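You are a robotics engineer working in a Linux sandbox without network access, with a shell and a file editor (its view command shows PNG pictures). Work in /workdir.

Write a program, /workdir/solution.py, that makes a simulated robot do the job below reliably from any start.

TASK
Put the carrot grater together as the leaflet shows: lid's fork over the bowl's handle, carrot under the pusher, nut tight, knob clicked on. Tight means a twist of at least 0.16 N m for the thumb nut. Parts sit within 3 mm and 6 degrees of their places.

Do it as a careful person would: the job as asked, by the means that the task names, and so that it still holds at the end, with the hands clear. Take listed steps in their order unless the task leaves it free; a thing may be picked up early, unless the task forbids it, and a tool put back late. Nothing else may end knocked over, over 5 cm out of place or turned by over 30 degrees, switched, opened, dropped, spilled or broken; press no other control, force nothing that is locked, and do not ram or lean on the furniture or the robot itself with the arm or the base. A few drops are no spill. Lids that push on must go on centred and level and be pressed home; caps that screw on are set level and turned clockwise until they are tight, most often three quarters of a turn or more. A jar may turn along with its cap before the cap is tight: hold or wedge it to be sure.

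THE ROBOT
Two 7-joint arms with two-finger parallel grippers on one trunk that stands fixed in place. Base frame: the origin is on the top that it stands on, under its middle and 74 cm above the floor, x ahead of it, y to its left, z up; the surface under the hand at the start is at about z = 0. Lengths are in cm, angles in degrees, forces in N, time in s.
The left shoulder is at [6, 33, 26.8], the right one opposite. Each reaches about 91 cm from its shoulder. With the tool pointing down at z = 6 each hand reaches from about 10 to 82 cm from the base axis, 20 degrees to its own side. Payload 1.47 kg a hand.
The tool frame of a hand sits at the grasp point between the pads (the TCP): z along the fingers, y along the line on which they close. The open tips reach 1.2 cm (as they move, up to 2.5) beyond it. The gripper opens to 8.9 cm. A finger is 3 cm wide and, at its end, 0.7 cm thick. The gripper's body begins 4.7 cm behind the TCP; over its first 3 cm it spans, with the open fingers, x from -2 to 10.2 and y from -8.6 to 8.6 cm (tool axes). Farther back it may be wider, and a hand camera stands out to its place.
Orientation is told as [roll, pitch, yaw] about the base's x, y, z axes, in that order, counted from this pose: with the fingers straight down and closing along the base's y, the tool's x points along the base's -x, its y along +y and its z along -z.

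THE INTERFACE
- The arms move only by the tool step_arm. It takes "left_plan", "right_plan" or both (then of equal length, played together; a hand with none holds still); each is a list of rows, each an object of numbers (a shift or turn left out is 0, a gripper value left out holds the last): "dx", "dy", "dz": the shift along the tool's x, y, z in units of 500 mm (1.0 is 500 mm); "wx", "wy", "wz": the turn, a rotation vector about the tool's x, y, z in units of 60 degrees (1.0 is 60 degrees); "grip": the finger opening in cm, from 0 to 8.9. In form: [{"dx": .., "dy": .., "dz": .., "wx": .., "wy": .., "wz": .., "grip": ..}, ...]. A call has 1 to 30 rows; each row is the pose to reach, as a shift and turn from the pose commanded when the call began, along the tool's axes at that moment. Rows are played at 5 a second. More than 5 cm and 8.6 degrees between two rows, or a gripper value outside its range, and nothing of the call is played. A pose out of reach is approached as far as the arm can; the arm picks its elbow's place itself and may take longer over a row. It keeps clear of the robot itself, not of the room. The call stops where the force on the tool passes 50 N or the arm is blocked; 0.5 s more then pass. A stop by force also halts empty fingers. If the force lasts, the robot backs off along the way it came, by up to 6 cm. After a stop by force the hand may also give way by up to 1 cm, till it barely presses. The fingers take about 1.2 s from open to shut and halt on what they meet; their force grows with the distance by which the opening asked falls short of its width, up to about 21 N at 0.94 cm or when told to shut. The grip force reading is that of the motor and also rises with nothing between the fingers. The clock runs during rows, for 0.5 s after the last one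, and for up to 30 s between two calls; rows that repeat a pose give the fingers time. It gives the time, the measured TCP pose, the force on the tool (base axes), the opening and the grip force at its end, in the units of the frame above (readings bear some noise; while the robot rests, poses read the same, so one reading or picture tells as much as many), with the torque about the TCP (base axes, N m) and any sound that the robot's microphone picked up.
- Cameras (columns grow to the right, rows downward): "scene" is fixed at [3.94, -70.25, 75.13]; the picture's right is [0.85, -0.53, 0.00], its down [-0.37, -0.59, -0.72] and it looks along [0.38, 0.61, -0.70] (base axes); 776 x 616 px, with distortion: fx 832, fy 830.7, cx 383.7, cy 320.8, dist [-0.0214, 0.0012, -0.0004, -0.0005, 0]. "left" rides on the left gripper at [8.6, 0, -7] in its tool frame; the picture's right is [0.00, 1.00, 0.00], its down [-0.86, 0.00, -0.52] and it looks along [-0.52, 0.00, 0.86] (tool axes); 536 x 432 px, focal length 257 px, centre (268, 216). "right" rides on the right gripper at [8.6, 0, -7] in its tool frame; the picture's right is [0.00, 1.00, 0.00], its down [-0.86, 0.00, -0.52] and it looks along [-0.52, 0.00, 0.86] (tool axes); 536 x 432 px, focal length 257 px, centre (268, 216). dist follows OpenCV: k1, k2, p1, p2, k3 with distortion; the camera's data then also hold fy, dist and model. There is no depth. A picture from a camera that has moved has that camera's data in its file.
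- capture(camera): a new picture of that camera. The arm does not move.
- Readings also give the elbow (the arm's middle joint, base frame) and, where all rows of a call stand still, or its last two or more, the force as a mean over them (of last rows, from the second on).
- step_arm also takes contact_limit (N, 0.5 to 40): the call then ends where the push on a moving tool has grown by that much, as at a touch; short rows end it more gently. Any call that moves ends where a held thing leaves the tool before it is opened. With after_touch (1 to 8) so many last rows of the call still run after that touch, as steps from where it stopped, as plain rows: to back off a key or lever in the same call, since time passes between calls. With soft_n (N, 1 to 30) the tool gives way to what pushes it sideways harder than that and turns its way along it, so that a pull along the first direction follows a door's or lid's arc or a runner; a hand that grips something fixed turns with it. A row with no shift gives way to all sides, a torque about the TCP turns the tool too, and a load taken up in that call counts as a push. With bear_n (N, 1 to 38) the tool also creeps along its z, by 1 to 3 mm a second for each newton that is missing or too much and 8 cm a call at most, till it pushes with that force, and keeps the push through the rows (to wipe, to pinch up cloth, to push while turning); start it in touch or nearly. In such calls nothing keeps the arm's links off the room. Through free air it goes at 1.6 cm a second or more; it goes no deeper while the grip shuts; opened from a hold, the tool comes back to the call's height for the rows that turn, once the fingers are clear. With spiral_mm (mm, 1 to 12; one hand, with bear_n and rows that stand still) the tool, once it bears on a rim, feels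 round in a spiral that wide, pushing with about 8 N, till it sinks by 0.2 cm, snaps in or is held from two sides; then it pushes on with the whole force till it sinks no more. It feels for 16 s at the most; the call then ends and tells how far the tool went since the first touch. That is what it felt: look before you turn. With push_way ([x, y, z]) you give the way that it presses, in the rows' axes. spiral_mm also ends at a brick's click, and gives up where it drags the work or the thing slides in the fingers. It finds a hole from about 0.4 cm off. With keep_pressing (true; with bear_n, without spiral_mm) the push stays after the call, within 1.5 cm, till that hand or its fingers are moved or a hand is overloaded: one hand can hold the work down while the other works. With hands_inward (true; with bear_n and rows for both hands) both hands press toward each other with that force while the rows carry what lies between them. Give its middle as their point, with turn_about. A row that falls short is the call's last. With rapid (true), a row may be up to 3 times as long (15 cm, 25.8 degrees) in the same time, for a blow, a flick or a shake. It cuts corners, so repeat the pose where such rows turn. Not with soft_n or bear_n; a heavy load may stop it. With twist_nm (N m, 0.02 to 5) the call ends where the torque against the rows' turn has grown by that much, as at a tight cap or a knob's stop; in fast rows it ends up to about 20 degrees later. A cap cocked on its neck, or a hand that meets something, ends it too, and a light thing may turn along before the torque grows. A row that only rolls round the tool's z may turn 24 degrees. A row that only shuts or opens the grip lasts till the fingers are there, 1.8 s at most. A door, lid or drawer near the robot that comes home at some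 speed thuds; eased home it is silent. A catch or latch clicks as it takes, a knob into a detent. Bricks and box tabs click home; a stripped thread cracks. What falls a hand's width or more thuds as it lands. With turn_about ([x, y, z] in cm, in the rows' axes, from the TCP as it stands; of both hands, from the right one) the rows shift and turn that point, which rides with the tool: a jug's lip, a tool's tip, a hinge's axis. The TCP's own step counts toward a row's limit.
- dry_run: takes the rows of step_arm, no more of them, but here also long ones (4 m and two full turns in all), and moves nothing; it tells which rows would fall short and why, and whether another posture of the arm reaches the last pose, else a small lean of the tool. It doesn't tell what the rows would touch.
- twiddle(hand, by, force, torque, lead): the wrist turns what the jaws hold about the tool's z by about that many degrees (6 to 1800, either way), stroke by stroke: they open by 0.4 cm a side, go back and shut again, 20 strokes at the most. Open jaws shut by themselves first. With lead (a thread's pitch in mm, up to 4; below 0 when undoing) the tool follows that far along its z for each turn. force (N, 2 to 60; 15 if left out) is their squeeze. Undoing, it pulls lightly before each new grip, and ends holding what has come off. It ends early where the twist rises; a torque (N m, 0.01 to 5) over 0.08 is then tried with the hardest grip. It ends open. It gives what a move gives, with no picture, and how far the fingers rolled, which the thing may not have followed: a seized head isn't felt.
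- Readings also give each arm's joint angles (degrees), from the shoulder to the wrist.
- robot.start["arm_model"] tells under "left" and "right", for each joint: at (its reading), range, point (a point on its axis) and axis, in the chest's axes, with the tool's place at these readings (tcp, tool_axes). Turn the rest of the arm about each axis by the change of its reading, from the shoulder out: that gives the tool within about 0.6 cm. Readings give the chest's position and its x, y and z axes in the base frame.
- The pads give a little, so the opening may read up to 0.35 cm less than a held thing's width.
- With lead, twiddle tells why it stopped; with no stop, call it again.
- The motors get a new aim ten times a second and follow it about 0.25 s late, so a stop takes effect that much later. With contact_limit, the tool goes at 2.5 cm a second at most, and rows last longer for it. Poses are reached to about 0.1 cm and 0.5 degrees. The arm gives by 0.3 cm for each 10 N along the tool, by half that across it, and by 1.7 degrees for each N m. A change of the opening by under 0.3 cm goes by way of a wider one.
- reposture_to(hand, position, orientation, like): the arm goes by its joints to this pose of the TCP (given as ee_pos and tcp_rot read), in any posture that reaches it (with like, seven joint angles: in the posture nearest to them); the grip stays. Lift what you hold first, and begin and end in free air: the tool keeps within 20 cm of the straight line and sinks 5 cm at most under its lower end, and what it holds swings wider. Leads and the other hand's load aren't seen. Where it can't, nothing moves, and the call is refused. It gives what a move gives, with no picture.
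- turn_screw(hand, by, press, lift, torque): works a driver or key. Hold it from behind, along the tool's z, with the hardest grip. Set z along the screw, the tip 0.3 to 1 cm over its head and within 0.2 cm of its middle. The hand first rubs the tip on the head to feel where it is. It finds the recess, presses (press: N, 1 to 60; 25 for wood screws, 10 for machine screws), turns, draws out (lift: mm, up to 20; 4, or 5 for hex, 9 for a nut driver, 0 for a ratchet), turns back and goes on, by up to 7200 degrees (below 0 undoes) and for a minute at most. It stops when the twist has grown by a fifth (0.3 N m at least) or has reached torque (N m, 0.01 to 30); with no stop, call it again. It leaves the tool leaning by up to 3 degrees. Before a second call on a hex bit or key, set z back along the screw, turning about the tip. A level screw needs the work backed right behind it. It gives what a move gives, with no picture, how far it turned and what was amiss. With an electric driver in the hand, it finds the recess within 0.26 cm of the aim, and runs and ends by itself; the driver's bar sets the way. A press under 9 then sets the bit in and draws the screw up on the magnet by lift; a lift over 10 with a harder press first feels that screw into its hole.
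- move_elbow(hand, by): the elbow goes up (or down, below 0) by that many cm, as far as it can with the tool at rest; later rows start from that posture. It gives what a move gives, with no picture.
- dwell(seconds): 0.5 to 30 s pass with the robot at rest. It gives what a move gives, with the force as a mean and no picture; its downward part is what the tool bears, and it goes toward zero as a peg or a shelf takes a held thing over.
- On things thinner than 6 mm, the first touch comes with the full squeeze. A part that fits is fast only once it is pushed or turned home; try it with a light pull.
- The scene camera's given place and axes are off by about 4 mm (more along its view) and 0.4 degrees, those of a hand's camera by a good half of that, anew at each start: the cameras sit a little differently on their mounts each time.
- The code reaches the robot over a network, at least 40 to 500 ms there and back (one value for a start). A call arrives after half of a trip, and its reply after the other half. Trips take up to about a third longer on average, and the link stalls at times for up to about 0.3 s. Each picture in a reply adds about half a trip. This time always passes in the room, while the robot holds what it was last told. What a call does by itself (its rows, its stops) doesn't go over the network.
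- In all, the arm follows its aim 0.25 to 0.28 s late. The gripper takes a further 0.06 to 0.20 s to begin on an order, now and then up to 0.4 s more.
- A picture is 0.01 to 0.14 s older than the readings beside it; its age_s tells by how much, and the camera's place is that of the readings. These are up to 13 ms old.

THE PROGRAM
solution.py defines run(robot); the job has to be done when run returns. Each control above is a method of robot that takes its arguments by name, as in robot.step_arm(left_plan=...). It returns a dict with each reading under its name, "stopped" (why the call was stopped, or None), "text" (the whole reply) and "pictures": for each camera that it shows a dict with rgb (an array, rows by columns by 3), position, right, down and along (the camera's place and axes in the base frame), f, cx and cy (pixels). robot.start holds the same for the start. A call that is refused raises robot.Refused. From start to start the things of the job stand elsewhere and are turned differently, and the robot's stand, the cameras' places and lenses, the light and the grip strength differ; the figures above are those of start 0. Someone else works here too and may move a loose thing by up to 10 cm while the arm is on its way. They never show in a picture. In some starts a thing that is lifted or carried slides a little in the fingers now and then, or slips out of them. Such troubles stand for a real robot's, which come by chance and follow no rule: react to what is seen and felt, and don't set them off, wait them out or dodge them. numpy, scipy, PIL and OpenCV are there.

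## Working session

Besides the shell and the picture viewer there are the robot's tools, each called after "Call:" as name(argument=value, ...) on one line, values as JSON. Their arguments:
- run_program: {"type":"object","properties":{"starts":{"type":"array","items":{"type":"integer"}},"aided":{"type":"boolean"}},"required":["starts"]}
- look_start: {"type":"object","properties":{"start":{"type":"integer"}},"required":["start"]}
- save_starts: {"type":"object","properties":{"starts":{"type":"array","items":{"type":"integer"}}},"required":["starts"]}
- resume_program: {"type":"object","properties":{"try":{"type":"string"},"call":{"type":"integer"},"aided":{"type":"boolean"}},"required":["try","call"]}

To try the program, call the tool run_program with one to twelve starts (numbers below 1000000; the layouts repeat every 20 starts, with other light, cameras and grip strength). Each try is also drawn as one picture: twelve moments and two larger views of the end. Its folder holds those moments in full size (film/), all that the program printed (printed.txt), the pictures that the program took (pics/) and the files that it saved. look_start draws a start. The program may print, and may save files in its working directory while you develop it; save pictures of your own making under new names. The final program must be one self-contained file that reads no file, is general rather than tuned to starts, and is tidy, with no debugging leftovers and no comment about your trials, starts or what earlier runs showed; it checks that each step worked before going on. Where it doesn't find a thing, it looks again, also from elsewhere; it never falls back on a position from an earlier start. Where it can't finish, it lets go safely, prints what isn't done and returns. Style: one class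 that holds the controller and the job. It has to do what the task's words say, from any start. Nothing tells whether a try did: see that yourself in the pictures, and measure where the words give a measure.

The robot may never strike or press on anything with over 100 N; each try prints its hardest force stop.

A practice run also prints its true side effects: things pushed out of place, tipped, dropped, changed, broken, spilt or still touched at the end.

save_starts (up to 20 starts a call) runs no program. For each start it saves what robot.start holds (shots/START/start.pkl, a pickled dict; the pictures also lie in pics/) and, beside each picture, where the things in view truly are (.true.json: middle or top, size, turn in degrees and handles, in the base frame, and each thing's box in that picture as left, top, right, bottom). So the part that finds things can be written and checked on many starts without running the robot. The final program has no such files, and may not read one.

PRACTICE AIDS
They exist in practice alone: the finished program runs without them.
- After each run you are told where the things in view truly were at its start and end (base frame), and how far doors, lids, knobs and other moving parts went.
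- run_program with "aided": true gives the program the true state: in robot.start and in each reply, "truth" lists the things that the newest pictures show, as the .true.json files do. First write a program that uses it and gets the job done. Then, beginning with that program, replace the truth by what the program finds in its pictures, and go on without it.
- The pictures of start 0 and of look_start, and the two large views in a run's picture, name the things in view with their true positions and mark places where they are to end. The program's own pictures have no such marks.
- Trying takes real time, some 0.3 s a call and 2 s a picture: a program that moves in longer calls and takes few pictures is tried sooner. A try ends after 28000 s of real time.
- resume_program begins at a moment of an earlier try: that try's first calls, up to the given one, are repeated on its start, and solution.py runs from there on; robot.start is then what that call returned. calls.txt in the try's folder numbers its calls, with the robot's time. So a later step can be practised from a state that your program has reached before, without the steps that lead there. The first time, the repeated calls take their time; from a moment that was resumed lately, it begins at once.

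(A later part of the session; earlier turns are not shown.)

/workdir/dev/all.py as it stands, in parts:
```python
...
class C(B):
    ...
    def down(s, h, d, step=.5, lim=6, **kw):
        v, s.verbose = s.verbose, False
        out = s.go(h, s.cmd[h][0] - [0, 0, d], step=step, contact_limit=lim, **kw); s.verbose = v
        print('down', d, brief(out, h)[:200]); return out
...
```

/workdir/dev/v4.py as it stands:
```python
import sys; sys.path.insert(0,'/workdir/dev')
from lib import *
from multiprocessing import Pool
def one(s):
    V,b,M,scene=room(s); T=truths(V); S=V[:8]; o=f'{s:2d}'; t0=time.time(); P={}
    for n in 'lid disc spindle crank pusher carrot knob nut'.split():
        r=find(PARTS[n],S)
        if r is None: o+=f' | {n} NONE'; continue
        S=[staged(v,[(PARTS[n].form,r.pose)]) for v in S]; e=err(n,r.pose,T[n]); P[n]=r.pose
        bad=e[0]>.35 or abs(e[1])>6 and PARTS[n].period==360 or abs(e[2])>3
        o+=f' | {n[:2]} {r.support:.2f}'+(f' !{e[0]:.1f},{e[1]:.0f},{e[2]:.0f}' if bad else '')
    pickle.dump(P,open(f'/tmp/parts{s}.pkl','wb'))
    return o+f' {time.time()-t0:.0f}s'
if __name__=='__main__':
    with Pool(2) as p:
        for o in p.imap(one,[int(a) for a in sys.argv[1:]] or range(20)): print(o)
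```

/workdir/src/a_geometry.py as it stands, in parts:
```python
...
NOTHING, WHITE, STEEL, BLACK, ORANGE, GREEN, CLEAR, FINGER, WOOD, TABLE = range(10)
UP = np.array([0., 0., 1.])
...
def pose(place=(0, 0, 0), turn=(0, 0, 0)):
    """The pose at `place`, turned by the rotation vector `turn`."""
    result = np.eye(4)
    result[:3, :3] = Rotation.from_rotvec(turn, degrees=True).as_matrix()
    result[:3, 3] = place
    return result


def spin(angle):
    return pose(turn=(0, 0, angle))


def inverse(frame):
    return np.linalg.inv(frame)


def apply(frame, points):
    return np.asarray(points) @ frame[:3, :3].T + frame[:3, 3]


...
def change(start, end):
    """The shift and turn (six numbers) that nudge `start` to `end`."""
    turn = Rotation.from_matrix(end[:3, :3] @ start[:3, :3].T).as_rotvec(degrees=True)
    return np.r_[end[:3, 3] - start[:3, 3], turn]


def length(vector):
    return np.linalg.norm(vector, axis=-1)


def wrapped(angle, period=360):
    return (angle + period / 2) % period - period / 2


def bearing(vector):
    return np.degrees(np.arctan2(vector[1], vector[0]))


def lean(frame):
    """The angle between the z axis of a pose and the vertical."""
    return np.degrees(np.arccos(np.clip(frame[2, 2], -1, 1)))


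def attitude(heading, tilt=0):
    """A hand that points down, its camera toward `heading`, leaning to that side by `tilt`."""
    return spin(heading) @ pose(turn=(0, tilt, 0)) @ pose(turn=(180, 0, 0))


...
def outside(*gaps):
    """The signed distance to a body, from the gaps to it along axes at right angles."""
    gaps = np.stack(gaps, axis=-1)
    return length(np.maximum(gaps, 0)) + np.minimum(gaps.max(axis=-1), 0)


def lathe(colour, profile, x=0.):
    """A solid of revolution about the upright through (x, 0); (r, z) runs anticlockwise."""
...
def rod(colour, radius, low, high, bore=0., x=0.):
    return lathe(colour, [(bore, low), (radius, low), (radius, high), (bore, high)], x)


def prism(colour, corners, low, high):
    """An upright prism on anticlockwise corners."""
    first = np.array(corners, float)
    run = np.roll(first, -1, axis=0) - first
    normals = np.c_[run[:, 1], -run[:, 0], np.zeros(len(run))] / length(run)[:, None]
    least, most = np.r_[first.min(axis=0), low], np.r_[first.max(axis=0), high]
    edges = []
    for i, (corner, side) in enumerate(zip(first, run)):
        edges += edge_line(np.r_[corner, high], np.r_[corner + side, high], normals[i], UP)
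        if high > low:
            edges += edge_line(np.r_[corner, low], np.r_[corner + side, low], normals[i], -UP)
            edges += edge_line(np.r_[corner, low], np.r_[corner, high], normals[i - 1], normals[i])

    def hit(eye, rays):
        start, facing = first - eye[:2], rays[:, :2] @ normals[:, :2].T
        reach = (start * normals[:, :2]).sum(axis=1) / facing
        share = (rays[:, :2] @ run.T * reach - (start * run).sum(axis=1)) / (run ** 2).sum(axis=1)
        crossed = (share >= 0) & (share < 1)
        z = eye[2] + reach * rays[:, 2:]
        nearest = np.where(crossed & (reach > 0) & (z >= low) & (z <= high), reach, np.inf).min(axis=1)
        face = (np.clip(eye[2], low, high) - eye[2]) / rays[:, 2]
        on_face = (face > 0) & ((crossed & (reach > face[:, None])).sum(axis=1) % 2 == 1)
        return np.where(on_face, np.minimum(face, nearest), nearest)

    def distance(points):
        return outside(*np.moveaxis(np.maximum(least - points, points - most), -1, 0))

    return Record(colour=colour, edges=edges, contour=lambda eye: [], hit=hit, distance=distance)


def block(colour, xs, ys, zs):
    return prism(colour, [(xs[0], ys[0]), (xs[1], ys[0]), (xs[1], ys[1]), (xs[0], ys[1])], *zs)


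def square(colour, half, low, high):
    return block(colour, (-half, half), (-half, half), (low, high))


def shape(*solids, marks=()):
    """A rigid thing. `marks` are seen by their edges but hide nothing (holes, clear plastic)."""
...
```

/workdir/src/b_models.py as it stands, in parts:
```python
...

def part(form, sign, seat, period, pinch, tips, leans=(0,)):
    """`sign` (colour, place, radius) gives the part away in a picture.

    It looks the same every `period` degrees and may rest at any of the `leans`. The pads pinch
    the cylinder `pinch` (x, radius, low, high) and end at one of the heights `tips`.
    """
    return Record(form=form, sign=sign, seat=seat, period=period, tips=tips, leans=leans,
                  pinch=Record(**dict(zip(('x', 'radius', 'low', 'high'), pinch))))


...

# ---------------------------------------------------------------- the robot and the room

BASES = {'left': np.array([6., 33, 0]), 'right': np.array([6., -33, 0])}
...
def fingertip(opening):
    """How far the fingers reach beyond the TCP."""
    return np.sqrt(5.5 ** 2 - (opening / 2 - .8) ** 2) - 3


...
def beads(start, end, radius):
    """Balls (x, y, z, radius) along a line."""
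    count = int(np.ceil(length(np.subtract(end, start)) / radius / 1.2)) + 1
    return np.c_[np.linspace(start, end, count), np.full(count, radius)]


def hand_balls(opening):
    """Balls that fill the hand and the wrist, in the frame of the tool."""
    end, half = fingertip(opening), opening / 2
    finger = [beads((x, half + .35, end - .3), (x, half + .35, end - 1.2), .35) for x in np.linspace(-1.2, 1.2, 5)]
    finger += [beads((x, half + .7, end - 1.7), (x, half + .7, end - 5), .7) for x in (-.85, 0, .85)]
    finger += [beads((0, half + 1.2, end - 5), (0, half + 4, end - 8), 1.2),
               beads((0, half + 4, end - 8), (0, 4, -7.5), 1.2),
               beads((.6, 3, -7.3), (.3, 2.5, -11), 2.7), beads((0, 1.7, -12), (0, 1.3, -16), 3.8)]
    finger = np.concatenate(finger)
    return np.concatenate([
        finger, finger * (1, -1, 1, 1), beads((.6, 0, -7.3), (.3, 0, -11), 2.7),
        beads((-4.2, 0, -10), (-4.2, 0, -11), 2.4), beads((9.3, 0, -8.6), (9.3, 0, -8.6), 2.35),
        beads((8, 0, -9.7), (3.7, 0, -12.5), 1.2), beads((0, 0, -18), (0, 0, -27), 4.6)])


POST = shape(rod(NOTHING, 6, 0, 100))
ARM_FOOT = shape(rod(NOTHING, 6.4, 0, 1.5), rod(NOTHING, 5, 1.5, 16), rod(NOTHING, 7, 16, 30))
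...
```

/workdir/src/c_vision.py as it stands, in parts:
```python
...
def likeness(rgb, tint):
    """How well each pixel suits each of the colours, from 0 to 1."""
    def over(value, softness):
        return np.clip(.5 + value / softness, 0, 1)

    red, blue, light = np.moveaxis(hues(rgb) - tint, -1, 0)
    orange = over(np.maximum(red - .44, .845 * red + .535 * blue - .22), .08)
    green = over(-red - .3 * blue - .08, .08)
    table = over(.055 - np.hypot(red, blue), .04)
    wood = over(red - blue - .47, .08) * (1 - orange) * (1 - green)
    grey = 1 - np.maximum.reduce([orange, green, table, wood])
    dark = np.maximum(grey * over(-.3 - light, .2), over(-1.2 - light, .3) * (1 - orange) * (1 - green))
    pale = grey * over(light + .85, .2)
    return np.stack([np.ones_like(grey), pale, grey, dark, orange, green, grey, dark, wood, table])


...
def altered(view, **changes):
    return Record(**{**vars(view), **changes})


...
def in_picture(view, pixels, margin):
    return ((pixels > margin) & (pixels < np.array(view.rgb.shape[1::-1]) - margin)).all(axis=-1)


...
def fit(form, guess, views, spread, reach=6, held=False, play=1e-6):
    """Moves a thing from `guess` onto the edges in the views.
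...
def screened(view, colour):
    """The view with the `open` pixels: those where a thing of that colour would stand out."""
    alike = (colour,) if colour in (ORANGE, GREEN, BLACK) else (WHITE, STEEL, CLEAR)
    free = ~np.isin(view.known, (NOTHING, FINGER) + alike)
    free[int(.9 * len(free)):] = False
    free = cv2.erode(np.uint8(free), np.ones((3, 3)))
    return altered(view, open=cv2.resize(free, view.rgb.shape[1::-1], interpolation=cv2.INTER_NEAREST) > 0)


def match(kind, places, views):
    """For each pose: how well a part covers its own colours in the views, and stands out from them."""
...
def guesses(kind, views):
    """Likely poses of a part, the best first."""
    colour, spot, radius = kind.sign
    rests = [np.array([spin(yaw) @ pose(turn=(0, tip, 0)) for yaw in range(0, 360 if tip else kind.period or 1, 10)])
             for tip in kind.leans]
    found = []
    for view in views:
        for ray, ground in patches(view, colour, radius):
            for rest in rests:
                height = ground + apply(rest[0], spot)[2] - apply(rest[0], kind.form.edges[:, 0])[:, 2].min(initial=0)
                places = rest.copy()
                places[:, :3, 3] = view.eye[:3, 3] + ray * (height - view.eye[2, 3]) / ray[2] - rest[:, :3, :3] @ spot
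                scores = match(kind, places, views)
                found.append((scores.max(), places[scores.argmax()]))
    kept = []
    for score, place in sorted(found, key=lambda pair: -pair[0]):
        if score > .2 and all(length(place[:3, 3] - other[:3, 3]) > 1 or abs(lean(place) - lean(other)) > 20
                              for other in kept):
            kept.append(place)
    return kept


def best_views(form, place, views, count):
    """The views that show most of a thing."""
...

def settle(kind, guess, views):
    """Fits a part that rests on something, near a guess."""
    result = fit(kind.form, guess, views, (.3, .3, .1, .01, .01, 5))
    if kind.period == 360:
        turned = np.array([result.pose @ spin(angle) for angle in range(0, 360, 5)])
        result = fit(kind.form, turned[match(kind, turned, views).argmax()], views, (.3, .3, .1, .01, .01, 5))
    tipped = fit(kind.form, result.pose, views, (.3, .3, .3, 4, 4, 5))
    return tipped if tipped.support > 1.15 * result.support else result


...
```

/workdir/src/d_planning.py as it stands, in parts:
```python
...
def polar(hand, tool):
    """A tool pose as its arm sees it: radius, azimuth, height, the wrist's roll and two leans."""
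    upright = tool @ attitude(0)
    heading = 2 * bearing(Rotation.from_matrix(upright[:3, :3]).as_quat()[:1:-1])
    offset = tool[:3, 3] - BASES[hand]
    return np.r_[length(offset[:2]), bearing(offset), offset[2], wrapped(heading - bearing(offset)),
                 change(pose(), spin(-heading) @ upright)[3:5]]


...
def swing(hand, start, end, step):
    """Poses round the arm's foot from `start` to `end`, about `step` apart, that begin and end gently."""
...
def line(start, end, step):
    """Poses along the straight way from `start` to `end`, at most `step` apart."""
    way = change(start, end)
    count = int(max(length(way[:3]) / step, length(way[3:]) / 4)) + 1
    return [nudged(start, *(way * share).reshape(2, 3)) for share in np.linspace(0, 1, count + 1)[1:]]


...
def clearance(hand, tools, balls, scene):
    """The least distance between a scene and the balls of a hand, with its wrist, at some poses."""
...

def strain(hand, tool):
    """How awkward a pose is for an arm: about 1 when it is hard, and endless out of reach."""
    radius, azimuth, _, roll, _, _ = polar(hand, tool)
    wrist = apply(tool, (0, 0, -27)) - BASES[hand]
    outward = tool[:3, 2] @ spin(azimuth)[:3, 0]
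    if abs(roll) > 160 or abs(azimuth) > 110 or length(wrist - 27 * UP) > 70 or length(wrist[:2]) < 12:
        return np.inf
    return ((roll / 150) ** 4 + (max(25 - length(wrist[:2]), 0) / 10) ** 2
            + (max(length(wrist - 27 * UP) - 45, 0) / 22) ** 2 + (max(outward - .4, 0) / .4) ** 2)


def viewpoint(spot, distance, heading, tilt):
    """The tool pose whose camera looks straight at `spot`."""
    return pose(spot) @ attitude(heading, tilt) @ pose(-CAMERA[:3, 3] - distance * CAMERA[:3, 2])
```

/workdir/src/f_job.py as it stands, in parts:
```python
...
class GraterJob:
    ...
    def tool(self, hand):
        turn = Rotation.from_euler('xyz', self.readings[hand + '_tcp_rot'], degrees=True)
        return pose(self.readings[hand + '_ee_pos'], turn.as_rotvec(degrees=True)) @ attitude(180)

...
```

```bash
cd /workdir && python3 - <<'E'
s=open('src/a_geometry.py').read()
s=s.replace("""    least, most = np.r_[first.min(axis=0), low], np.r_[first.max(axis=0), high]
""","")
s=s.replace("""        return outside(*np.moveaxis(np.maximum(least - points, points - most), -1, 0))
""","""        beyond = points[:, :2] @ normals[:, :2].T - (first * normals[:, :2]).sum(axis=1)
        return outside(beyond.max(axis=1), np.maximum(low - points[:, 2], points[:, 2] - high))
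""")
s=s.replace('''def attitude(''','''def yaw(frame):
    """How far a pose is turned about the vertical."""
    return np.degrees(np.arctan2(frame[..., 1, 0] - frame[..., 0, 1], frame[..., 0, 0] + frame[..., 1, 1]))


def upright(frame):
    return pose(frame[:3, 3], (0, 0, yaw(frame)))


def raised(frame, height):
    return pose(height * UP) @ frame


def attitude(''')
s=s.replace("np.arctan2(vector[1], vector[0])","np.arctan2(vector[..., 1], vector[..., 0])")
open('src/a_geometry.py','w').write(s)

s=open('src/b_models.py').read()
a=s.index('def part('); b=s.index('# ---------------------------------------------------------------- the robot')
s=s[:a]+'''def part(form, sign, period, leans=(0,), pinch=(0, 0, 0, 0), tips=(), seat=(0, 0, 0), key=None, catches=()):
    """A part, and how it is found, held and put in.

    sign: a round patch (colour, place, radius) that gives it away in a picture.
    period: it looks the same every so many degrees; 0 if it is round.
    leans: the angles at which it can rest.
    pinch: the cylinder (x, radius, low, high) for the pads, which end at one of the heights `tips`.
    key: the part and the period that it has to be lined up with.
    catches: the heights over the seat where it can catch, and the part that it must meet there.
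    """
    return Record(form=form, sign=sign, period=period, leans=leans, tips=tips, seat=pose(seat), key=key,
                  pinch=Record(**dict(zip(('x', 'radius', 'low', 'high'), pinch))), catches=catches)


LOBES = [radius * spin(45 * i + angle)[:2, 0]
         for i in range(8) for radius, angle in ((1.28, -7), (1.28, 7), (1.15, 22.5))]
CHUTE_X, PIN_X = -4.615, 5.84

PARTS = {
    'bowl': part(
        shape(rod(WHITE, 8.013, .63, 6.6, 7.634), rod(WHITE, 7.68, .63, 1.1), rod(STEEL, .472, 1.1, 4.01),
              block(GREEN, (8, 10.79), (-.844, .844), (5.135, 6.5))),
        sign=(STEEL, (0, 0, 5.5), 7.5), period=360),
    'spindle': part(
        shape(rod(WHITE, 1.12, 0, 3.75), rod(WHITE, 1.8, 3.75, 3.97), square(WHITE, .58, 3.97, 5.2),
              rod(WHITE, .57, 5.2, 12.83), square(STEEL, .398, 12.83, 14.05), rod(STEEL, .255, 14.05, 15.38)),
        sign=(WHITE, (0, 0, 3.3), 1.5), period=90, leans=(0, 97.7), pinch=(0, .58, 5.6, 12.8), tips=(9.2, 7.5),
        seat=(0, 0, .8), catches=((3.21, 'bowl'),)),
    'disc': part(
        shape(rod(STEEL, 6.97, 0, .31), rod(ORANGE, 1.495, .31, 1.52), marks=[square(ORANGE, .624, 1.52, 1.52)]),
        sign=(ORANGE, (0, 0, .9), 1.5), period=90, pinch=(0, 1.5, .31, 1.52), tips=(.5,),
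        seat=(0, 0, 4.8), key=('spindle', 90),
        catches=((11.38, 'spindle'), (10.05, 'spindle'), (8.83, 'spindle'), (1.2, 'bowl'))),
    'lid': part(
        shape(rod(GREEN, 1.95, 1.61, 5.45, 1.62, CHUTE_X), rod(GREEN, 1.195, 1.61, 2.82, .665),
              block(GREEN, (8.14, 9.63), (-1.485, 1.485), (1.29, 1.62)),
              block(GREEN, (8.45, 9.63), (1.1, 1.485), (.07, 1.29)),
              block(GREEN, (8.45, 9.63), (-1.485, -1.1), (.07, 1.29)), rod(CLEAR, 8.23, 1.2, 1.61)),
        sign=(GREEN, (CHUTE_X, 0, 3.5), 1.9), period=360, pinch=(CHUTE_X, 1.87, 1.61, 5.45), tips=(1.95,),
        seat=(0, 0, 5.4), key=('bowl', 360),
        catches=((9.58, 'spindle'), (8.25, 'spindle'), (7.03, 'spindle'), (1.1, 'bowl'))),
    'carrot': part(
        shape(lathe(ORANGE, [(0, 0), (1.24, 0), (1.4, 3.8), (0, 3.8)])),
        sign=(ORANGE, (0, 0, 1.9), 1.4), period=0, leans=(0, 87.6), pinch=(0, 1.39, 0, 3.8), tips=(2.2, 1.5),
        seat=(CHUTE_X, 0, 5.11), catches=((5.74, 'lid'),)),
    'pusher': part(
        shape(rod(WHITE, 1.5, .12, 3.18), rod(WHITE, 1.9, 3.18, 4.385)),
        sign=(WHITE, (0, 0, 2.5), 1.7), period=0, leans=(0, 82.8), pinch=(0, 1.9, 3.18, 4.385), tips=(2.6, 2.2),
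        seat=(CHUTE_X, 0, 8.91), catches=((1.82, 'lid'),)),
    'crank': part(
        shape(rod(ORANGE, 1.185, 0, 1.49), block(ORANGE, (.9, 6.66), (-.67, .67), (.16, 1.085)),
              rod(STEEL, .335, 1.085, 2.57, x=PIN_X), marks=[square(ORANGE, .427, 1.49, 1.49)]),
        sign=(ORANGE, (0, 0, .8), 1.2), period=360, pinch=(0, 1.19, 0, 1.49), tips=(.25,),
        seat=(0, 0, 13.6), key=('spindle', 90), catches=((2.58, 'spindle'), (1.25, 'spindle'))),
    'nut': part(
        shape(prism(BLACK, LOBES, 0, 1.4), marks=[rod(BLACK, .32, 1.39, 1.4)]),
        sign=(BLACK, (0, 0, .7), 1.2), period=45, pinch=(0, 1.24, 0, 1.4), tips=(.25,),
        seat=(0, 0, 15.6), catches=((.58, 'spindle'),)),
    'knob': part(
        shape(lathe(GREEN, [(0, 0), (1.075, 0), (1.075, 1.8), (1.18, 2.48), (.84, 3.04), (0, 3.04)])),
        sign=(GREEN, (0, 0, 1.7), 1.15), period=0, leans=(0, 87.5), pinch=(0, 1.17, 1.2, 2.7), tips=(.8, .4),
        seat=(PIN_X, 0, 14.7), catches=((1.47, 'crank'),)),
}


'''+s[b:]
a=s.index('def hand_balls('); b=s.index('POST =')
s=s[:a]+'''def hand_balls(opening):
    """Balls that fill the hand and the wrist, in the frame of the tool."""
    end, half = fingertip(opening), opening / 2
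    finger = [beads((x, half + .35, end - .35), (x, half + .35, end - 1.2), .35) for x in np.linspace(-1.2, 1.2, 5)]
    finger += [beads((x, half + .7, end - 1.7), (x, half + .7, end - 5), .7) for x in (-.85, 0, .85)]
    finger += [beads((0, half + 1.4, end - 5), (0, half + 4, end - 8), 1.4),
               beads((0, half + 4, end - 8), (0, 4, -7.5), 1.5),
               beads((.6, 3, -7.3), (.3, 2.5, -11), 3), beads((0, 1.7, -12), (0, 1.3, -16), 4.2)]
    finger = np.concatenate(finger)
    return np.concatenate([
        finger, finger * (1, -1, 1, 1), beads((.6, 0, -7.3), (.3, 0, -11), 3),
        beads((-4.2, 0, -10), (-4.2, 0, -11), 2.8), beads((9.3, 0, -8.6), (9.3, 0, -8.6), 2.8),
        beads((8, 0, -9.7), (3.7, 0, -12.5), 1.6), beads((0, 0, -18), (0, 0, -27), 5.2)])


'''+s[b:]
open('src/b_models.py','w').write(s)

s=open('src/c_vision.py').read()
s=s.replace("grey * over(-.3 - light, .2)","grey * over(-.05 - light, .5)")
s=s.replace("""    return ((pixels > margin) & (pixels < np.array(view.rgb.shape[1::-1]) - margin)).all(axis=-1)
""","""    \"\"\"The lowest rows don't count: they can show the camera's housing.\"\"\"
    return ((pixels > margin) & (pixels < np.multiply(view.rgb.shape[1::-1], (1, .93)) - margin)).all(axis=-1)
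""").replace("    free[int(.9 * len(free)):] = False\n","")
s=s.replace("""    rests = [np.array([spin(yaw) @ pose(turn=(0, tip, 0)) for yaw in range(0, 360 if tip else kind.period or 1, 10)])
             for tip in kind.leans]
""","""    rests = [np.array([spin(turn) @ pose(turn=(0, tip, 0)) for turn in range(0, 360 if tip else kind.period or 1, 10)])
             for tip in kind.leans]
""")
a=s.index('def settle(')
s=s[:a]+'''def twins(kind, place, views):
    """The poses of a part that are easily taken for `place`."""
    if 45 < lean(place) < 135:
        middle = apply(place, kind.form.middle)
        return [place, pose(middle, (0, 0, 180)) @ pose(-middle) @ place]
    if kind.period == 360:
        turned = np.array([place @ spin(angle) for angle in range(0, 360, 5)])
        return [place, turned[match(kind, turned, views).argmax()]]
    return [place @ spin(angle) for angle in np.arange(0, kind.period or 1, 23)]


def best(fits):
    return max(fits, key=lambda result: result.support)


def settle(kind, guess, views, rise=.1):
    """Fits a part that rests on something near a guess, whose height is good to about `rise`."""
    views = [screened(view, kind.sign[0]) for view in views]
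    first = fit(kind.form, guess, views, (.7, .7, rise, .01, .01, 5), 10)
    level = best(fit(kind.form, twin, views, (.3, .3, rise, .01, .01, 8)) for twin in twins(kind, first.pose, views))
    tipped = fit(kind.form, level.pose, views, (.3, .3, .3, 4, 4, 5))
    result = tipped if tipped.support > 1.12 * level.support else level
    return altered(result, score=result.support + .5 * match(kind, result.pose[None], views)[0])


def find(kind, views):
    """The best fit of a part anywhere in the views, or None."""
    views, trials = [screened(view, kind.sign[0]) for view in views], []
    for guess in guesses(kind, views)[:6]:
        near = best_views(kind.form, guess, views, 3)
        result = fit(kind.form, guess, near, (.7, .7, .3, .01, .01, 5), 9)
        trials.append((result.support + .5 * match(kind, result.pose[None], near)[0], result.pose, near))
    fits = [settle(kind, place, near, .3) for _, place, near in sorted(trials, key=lambda trial: trial[0])[-2:]]
    return max(fits, key=lambda result: result.score, default=None)
'''
open('src/c_vision.py','w').write(s)

s=open('src/d_planning.py').read()
s=s.replace("""    upright = tool @ attitude(0)
    heading = 2 * bearing(Rotation.from_matrix(upright[:3, :3]).as_quat()[:1:-1])
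    offset = tool[:3, 3] - BASES[hand]
    return np.r_[length(offset[:2]), bearing(offset), offset[2], wrapped(heading - bearing(offset)),
                 change(pose(), spin(-heading) @ upright)[3:5]]
""","""    heading, offset = yaw(tool @ attitude(0)), tool[:3, 3] - BASES[hand]
    return np.r_[length(offset[:2]), bearing(offset), offset[2], wrapped(heading - bearing(offset)),
                 change(pose(), spin(-heading) @ tool @ attitude(0))[3:5]]
""")
a=s.index('def strain('); b=s.index('def viewpoint(')
s=s[:a]+'''def route(hand, start, end, balls, scene, step):
    """The lowest clear way between two poses, as legs: up, across and down. None if there is none."""
    margin = min(1.5, clearance(hand, [start, end], balls, scene)) - .2
    for level in np.arange(min(start[2, 3], end[2, 3]), 50, 2.5):
        first, last = (raised(tool, max(level - tool[2, 3], 0)) for tool in (start, end))
        if clearance(hand, line(start, first, 2) + swing(hand, first, last, 1.5) + line(last, end, 2),
                     balls, scene) > margin:
            legs = line(start, first, step), swing(hand, first, last, step), line(last, end, step)
            return [leg for leg, needed in zip(legs, (level > start[2, 3], True, level > end[2, 3])) if needed]
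    return None


def strain(hand, tools):
    """How awkward poses are for an arm: about 1 when they are hard, and endless out of reach."""
    offset = tools[..., :3, 3] - BASES[hand]
    roll, wrist = wrapped(yaw(tools @ attitude(0)) - bearing(offset)), offset - 27 * tools[..., :3, 2]
    near, far = length(wrist[..., :2]), length(wrist - 27 * UP)
    outward = (tools[..., :2, 2] * offset[..., :2]).sum(axis=-1) / length(offset[..., :2])
    cost = ((roll / 150) ** 4 + (np.maximum(25 - near, 0) / 10) ** 2 + (np.maximum(far - 45, 0) / 22) ** 2
            + (np.maximum(outward - .4, 0) / .4) ** 2)
    return np.where((abs(roll) > 160) | (abs(bearing(offset)) > 110) | (far > 70) | (near < 12), np.inf, cost)


'''+s[b:]
open('src/d_planning.py','w').write(s)
E
cat > src/e_grasps.py <<'E'

# ---------------------------------------------------------------- grasps

HOVER = 5


def holds(kind, lying):
    """Ways to pinch a part with the camera toward its x axis: their cost, and the tool in its frame."""
    pinch = kind.pinch
    for tilt in (-55, -45, -35, 35, 45, 55) if lying else (0, -15, 15, -30, 30, -40, 40, -50, 50):
        sine, cosine = abs(np.sin(np.radians(tilt))), np.cos(np.radians(tilt))
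        for tip in kind.tips:
            for aside in (1, .4, 0, -.4, -.8) if lying else (min(abs(tilt) / 35, 1),):
                low = tip + (1.5 - aside) * sine
                high = low + min((1.5 + aside) / max(sine, .01), 3.5 / cosine)
                contact = min(high, pinch.high) - max(low, pinch.low)
                if contact > .5:
                    cost = .3 * (tilt / 45) ** 2 + .2 * (tilt > 0) + .4 / contact + .02 * kind.tips.index(tip)
                    yield cost, (pose((0, 0, low)) @ attitude(0, tilt)
                                 @ pose((-aside * np.sign(tilt), 0, -fingertip(2 * pinch.radius))))


def tip_height(kind, grip):
    """The height of the fingers' lowest corner over the foot of a held part."""
    end = fingertip(2 * kind.pinch.radius)
    return apply(inverse(grip), [(-1.5, 0, end), (1.5, 0, end)])[:, 2].min()


def grasps(kind, start, goals, ground, others, fits):
    """Grasps that take a part from `start` to one of the `goals`, the easiest first.

    The hand may come close to the `ground` but should keep off the `others`.
    `fits(hand, grip, goal)` tells whether there is room for the hand at a goal.
    """
    lying, width = lean(start) > 45, 2 * kind.pinch.radius
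    costs, options = [], []
    for cost, hold in holds(kind, lying):
        upper_side = bearing(start[2, :2]) + 180 * (hold[0, 2] > 0)
        for turn in (upper_side,) if lying else range(0, 360, 15):
            grasp = pose((kind.pinch.x, 0, 0), (0, 0, turn)) @ hold
            for hand in BASES:
                costs.append(cost + strain(hand, start @ grasp) + strain(hand, np.array(goals) @ grasp))
                options.append((hand, grasp))
    itself = [(kind.form, start)]
    for margin, spare in ((.7, 2.2), (.1, 1.2)):
        done, wide, narrow = set(), hand_balls(width + spare), hand_balls(width + .5)
        for index in np.argsort(costs, axis=None)[:np.isfinite(costs).sum()]:
            option, goal = divmod(index, len(goals))
            if option in done:
                continue
            hand, grasp = options[option]
            tools = [raised(start @ grasp, height) for height in (0, 1, 2.5, HOVER)]
            if (clearance(hand, tools[0], narrow, ground + itself) < .1
                    or clearance(hand, tools, wide, ground + itself) < .1
                    or clearance(hand, tools, wide, others) < margin):
                done.add(option)
            elif fits(hand, inverse(grasp), goals[goal]):
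                done.add(option)
                yield Record(hand=hand, tool=tools[0], opening=width + spare, goal=goals[goal])
E
export OMP_NUM_THREADS=1 OPENBLAS_NUM_THREADS=1; sed -i 's/^def upright(p).*//' dev/lib.py; sed -i "s/{r.support:.2f}/{r.support:.2f} {r.score:.1f}/" dev/v4.py; python3 dev/v4.py
```

```text
 0 | li 0.64 1.0 | di 0.75 1.2 | sp 0.65 1.1 | cr 0.51 0.9 | pu 0.67 1.1 | ca 0.38 0.8 | kn 0.66 1.1 | nu 0.74 1.2 26s
 1 | li 0.57 1.0 | di 0.75 1.2 | sp 0.64 1.1 | cr 0.60 1.0 | pu 0.66 1.1 !0.3,0,7 | ca 0.54 0.9 | kn 0.65 1.1 | nu 0.60 1.0 40s
 2 | li 0.58 0.9 | di 0.87 1.3 | sp 0.60 1.0 | cr 0.63 1.0 | pu 0.69 1.1 | ca 0.82 1.2 !0.4,0,0 | kn 0.77 1.2 | nu 0.72 1.1 30s
 3 | li 0.56 0.9 | di 0.76 1.2 | sp 0.65 1.0 | cr 0.51 0.9 | pu 0.65 1.1 | ca 0.36 0.7 !0.5,0,-0 | kn 0.66 1.1 | nu 0.62 1.1 24s
 4 | li 0.58 0.9 | di 0.69 1.1 | sp 0.71 1.1 | cr 0.65 1.0 | pu 0.69 1.1 | ca 0.63 1.1 | kn 0.70 1.1 | nu 0.67 1.1 24s
 5 | li 0.65 1.0 | di 0.81 1.2 | sp 0.69 1.1 | cr 0.64 1.0 | pu 0.77 1.2 | ca 0.68 1.0 | kn 0.61 1.0 !0.4,0,0 | nu 0.76 1.2 39s
 6 | li 0.52 0.9 | di 0.79 1.2 | sp 0.57 1.0 | cr 0.53 0.9 | pu 0.71 1.2 | ca 0.76 1.2 | kn 0.64 1.1 | nu 0.68 1.1 20s
 7 | li 0.67 1.1 | di 0.74 1.2 | sp 0.69 1.1 | cr 0.62 1.0 | pu 0.84 1.3 | ca 0.46 0.9 | kn 0.48 0.9 | nu 0.68 1.1 24s
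 8 | li 0.60 1.0 | di 0.78 1.2 | sp 0.72 1.1 | cr 0.64 1.0 | pu 0.72 1.1 | ca 0.76 1.1 | kn 0.66 1.1 | nu 0.64 1.1 31s
 9 | li 0.59 0.9 | di 0.78 1.2 | sp 0.65 1.1 | cr 0.48 0.9 | pu 0.68 1.1 | ca 0.61 1.0 !1.0,0,0 | kn 0.68 1.1 | nu 0.66 1.0 23s
10 | li 0.66 1.1 | di 0.82 1.2 | sp 0.72 1.2 | cr 0.74 1.1 | pu 0.59 1.0 | ca 0.53 1.0 | kn 0.82 1.2 | nu 0.63 1.1 29s
11 | li 0.64 1.0 | di 0.74 1.2 | sp 0.60 1.0 | cr 0.63 1.0 | pu 0.65 1.1 | ca 0.80 1.2 | kn 0.64 1.1 | nu 0.68 1.1 24s
12 | li 0.58 0.9 | di 0.79 1.2 | sp 0.69 1.1 | cr 0.69 1.1 | pu 0.64 1.0 | ca 0.80 1.3 | kn 0.64 1.1 | nu 0.73 1.2 27s
13 | li 0.64 1.0 | di 0.84 1.3 | sp 0.69 1.1 | cr 0.70 1.1 | pu 0.70 1.1 | ca 0.42 0.8 | kn 0.67 1.1 | nu 0.63 1.0 24s
14 | li 0.61 1.0 | di 0.71 1.2 | sp 0.69 1.1 | cr 0.61 1.0 | pu 0.76 1.2 | ca 0.64 1.1 | kn 0.78 1.2 | nu 0.62 1.1 27s
15 | li 0.71 1.1 | di 0.81 1.3 | sp 0.73 1.1 | cr 0.64 1.0 | pu 0.78 1.2 | ca 0.53 0.8 | kn 0.70 1.1 | nu 0.78 1.2 41s
16 | li 0.68 1.1 | di 0.75 1.2 | sp 0.63 1.1 | cr 0.52 0.9 | pu 0.67 1.1 | ca 0.79 1.2 | kn 0.74 1.2 | nu 0.69 1.1 48s
17 | li 0.56 0.9 | di 0.82 1.3 | sp 0.68 1.1 | cr 0.59 1.0 | pu 0.75 1.2 | ca 0.63 1.0 | kn 0.78 1.2 | nu 0.66 1.1 43s
18 | li 0.61 1.0 | di 0.77 1.2 | sp 0.74 1.2 | cr 0.59 0.9 | pu 0.72 1.1 | ca 0.72 1.2 | kn 0.73 1.2 | nu 0.78 1.2 !1.2,-1,0 43s
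19 | li 0.72 1.1 | di 0.73 1.2 | sp 0.64 1.1 | cr 0.60 1.0 | pu 0.60 1.0 | ca 0.67 1.1 | kn 0.74 1.2 | nu 0.70 1.1 34s
```

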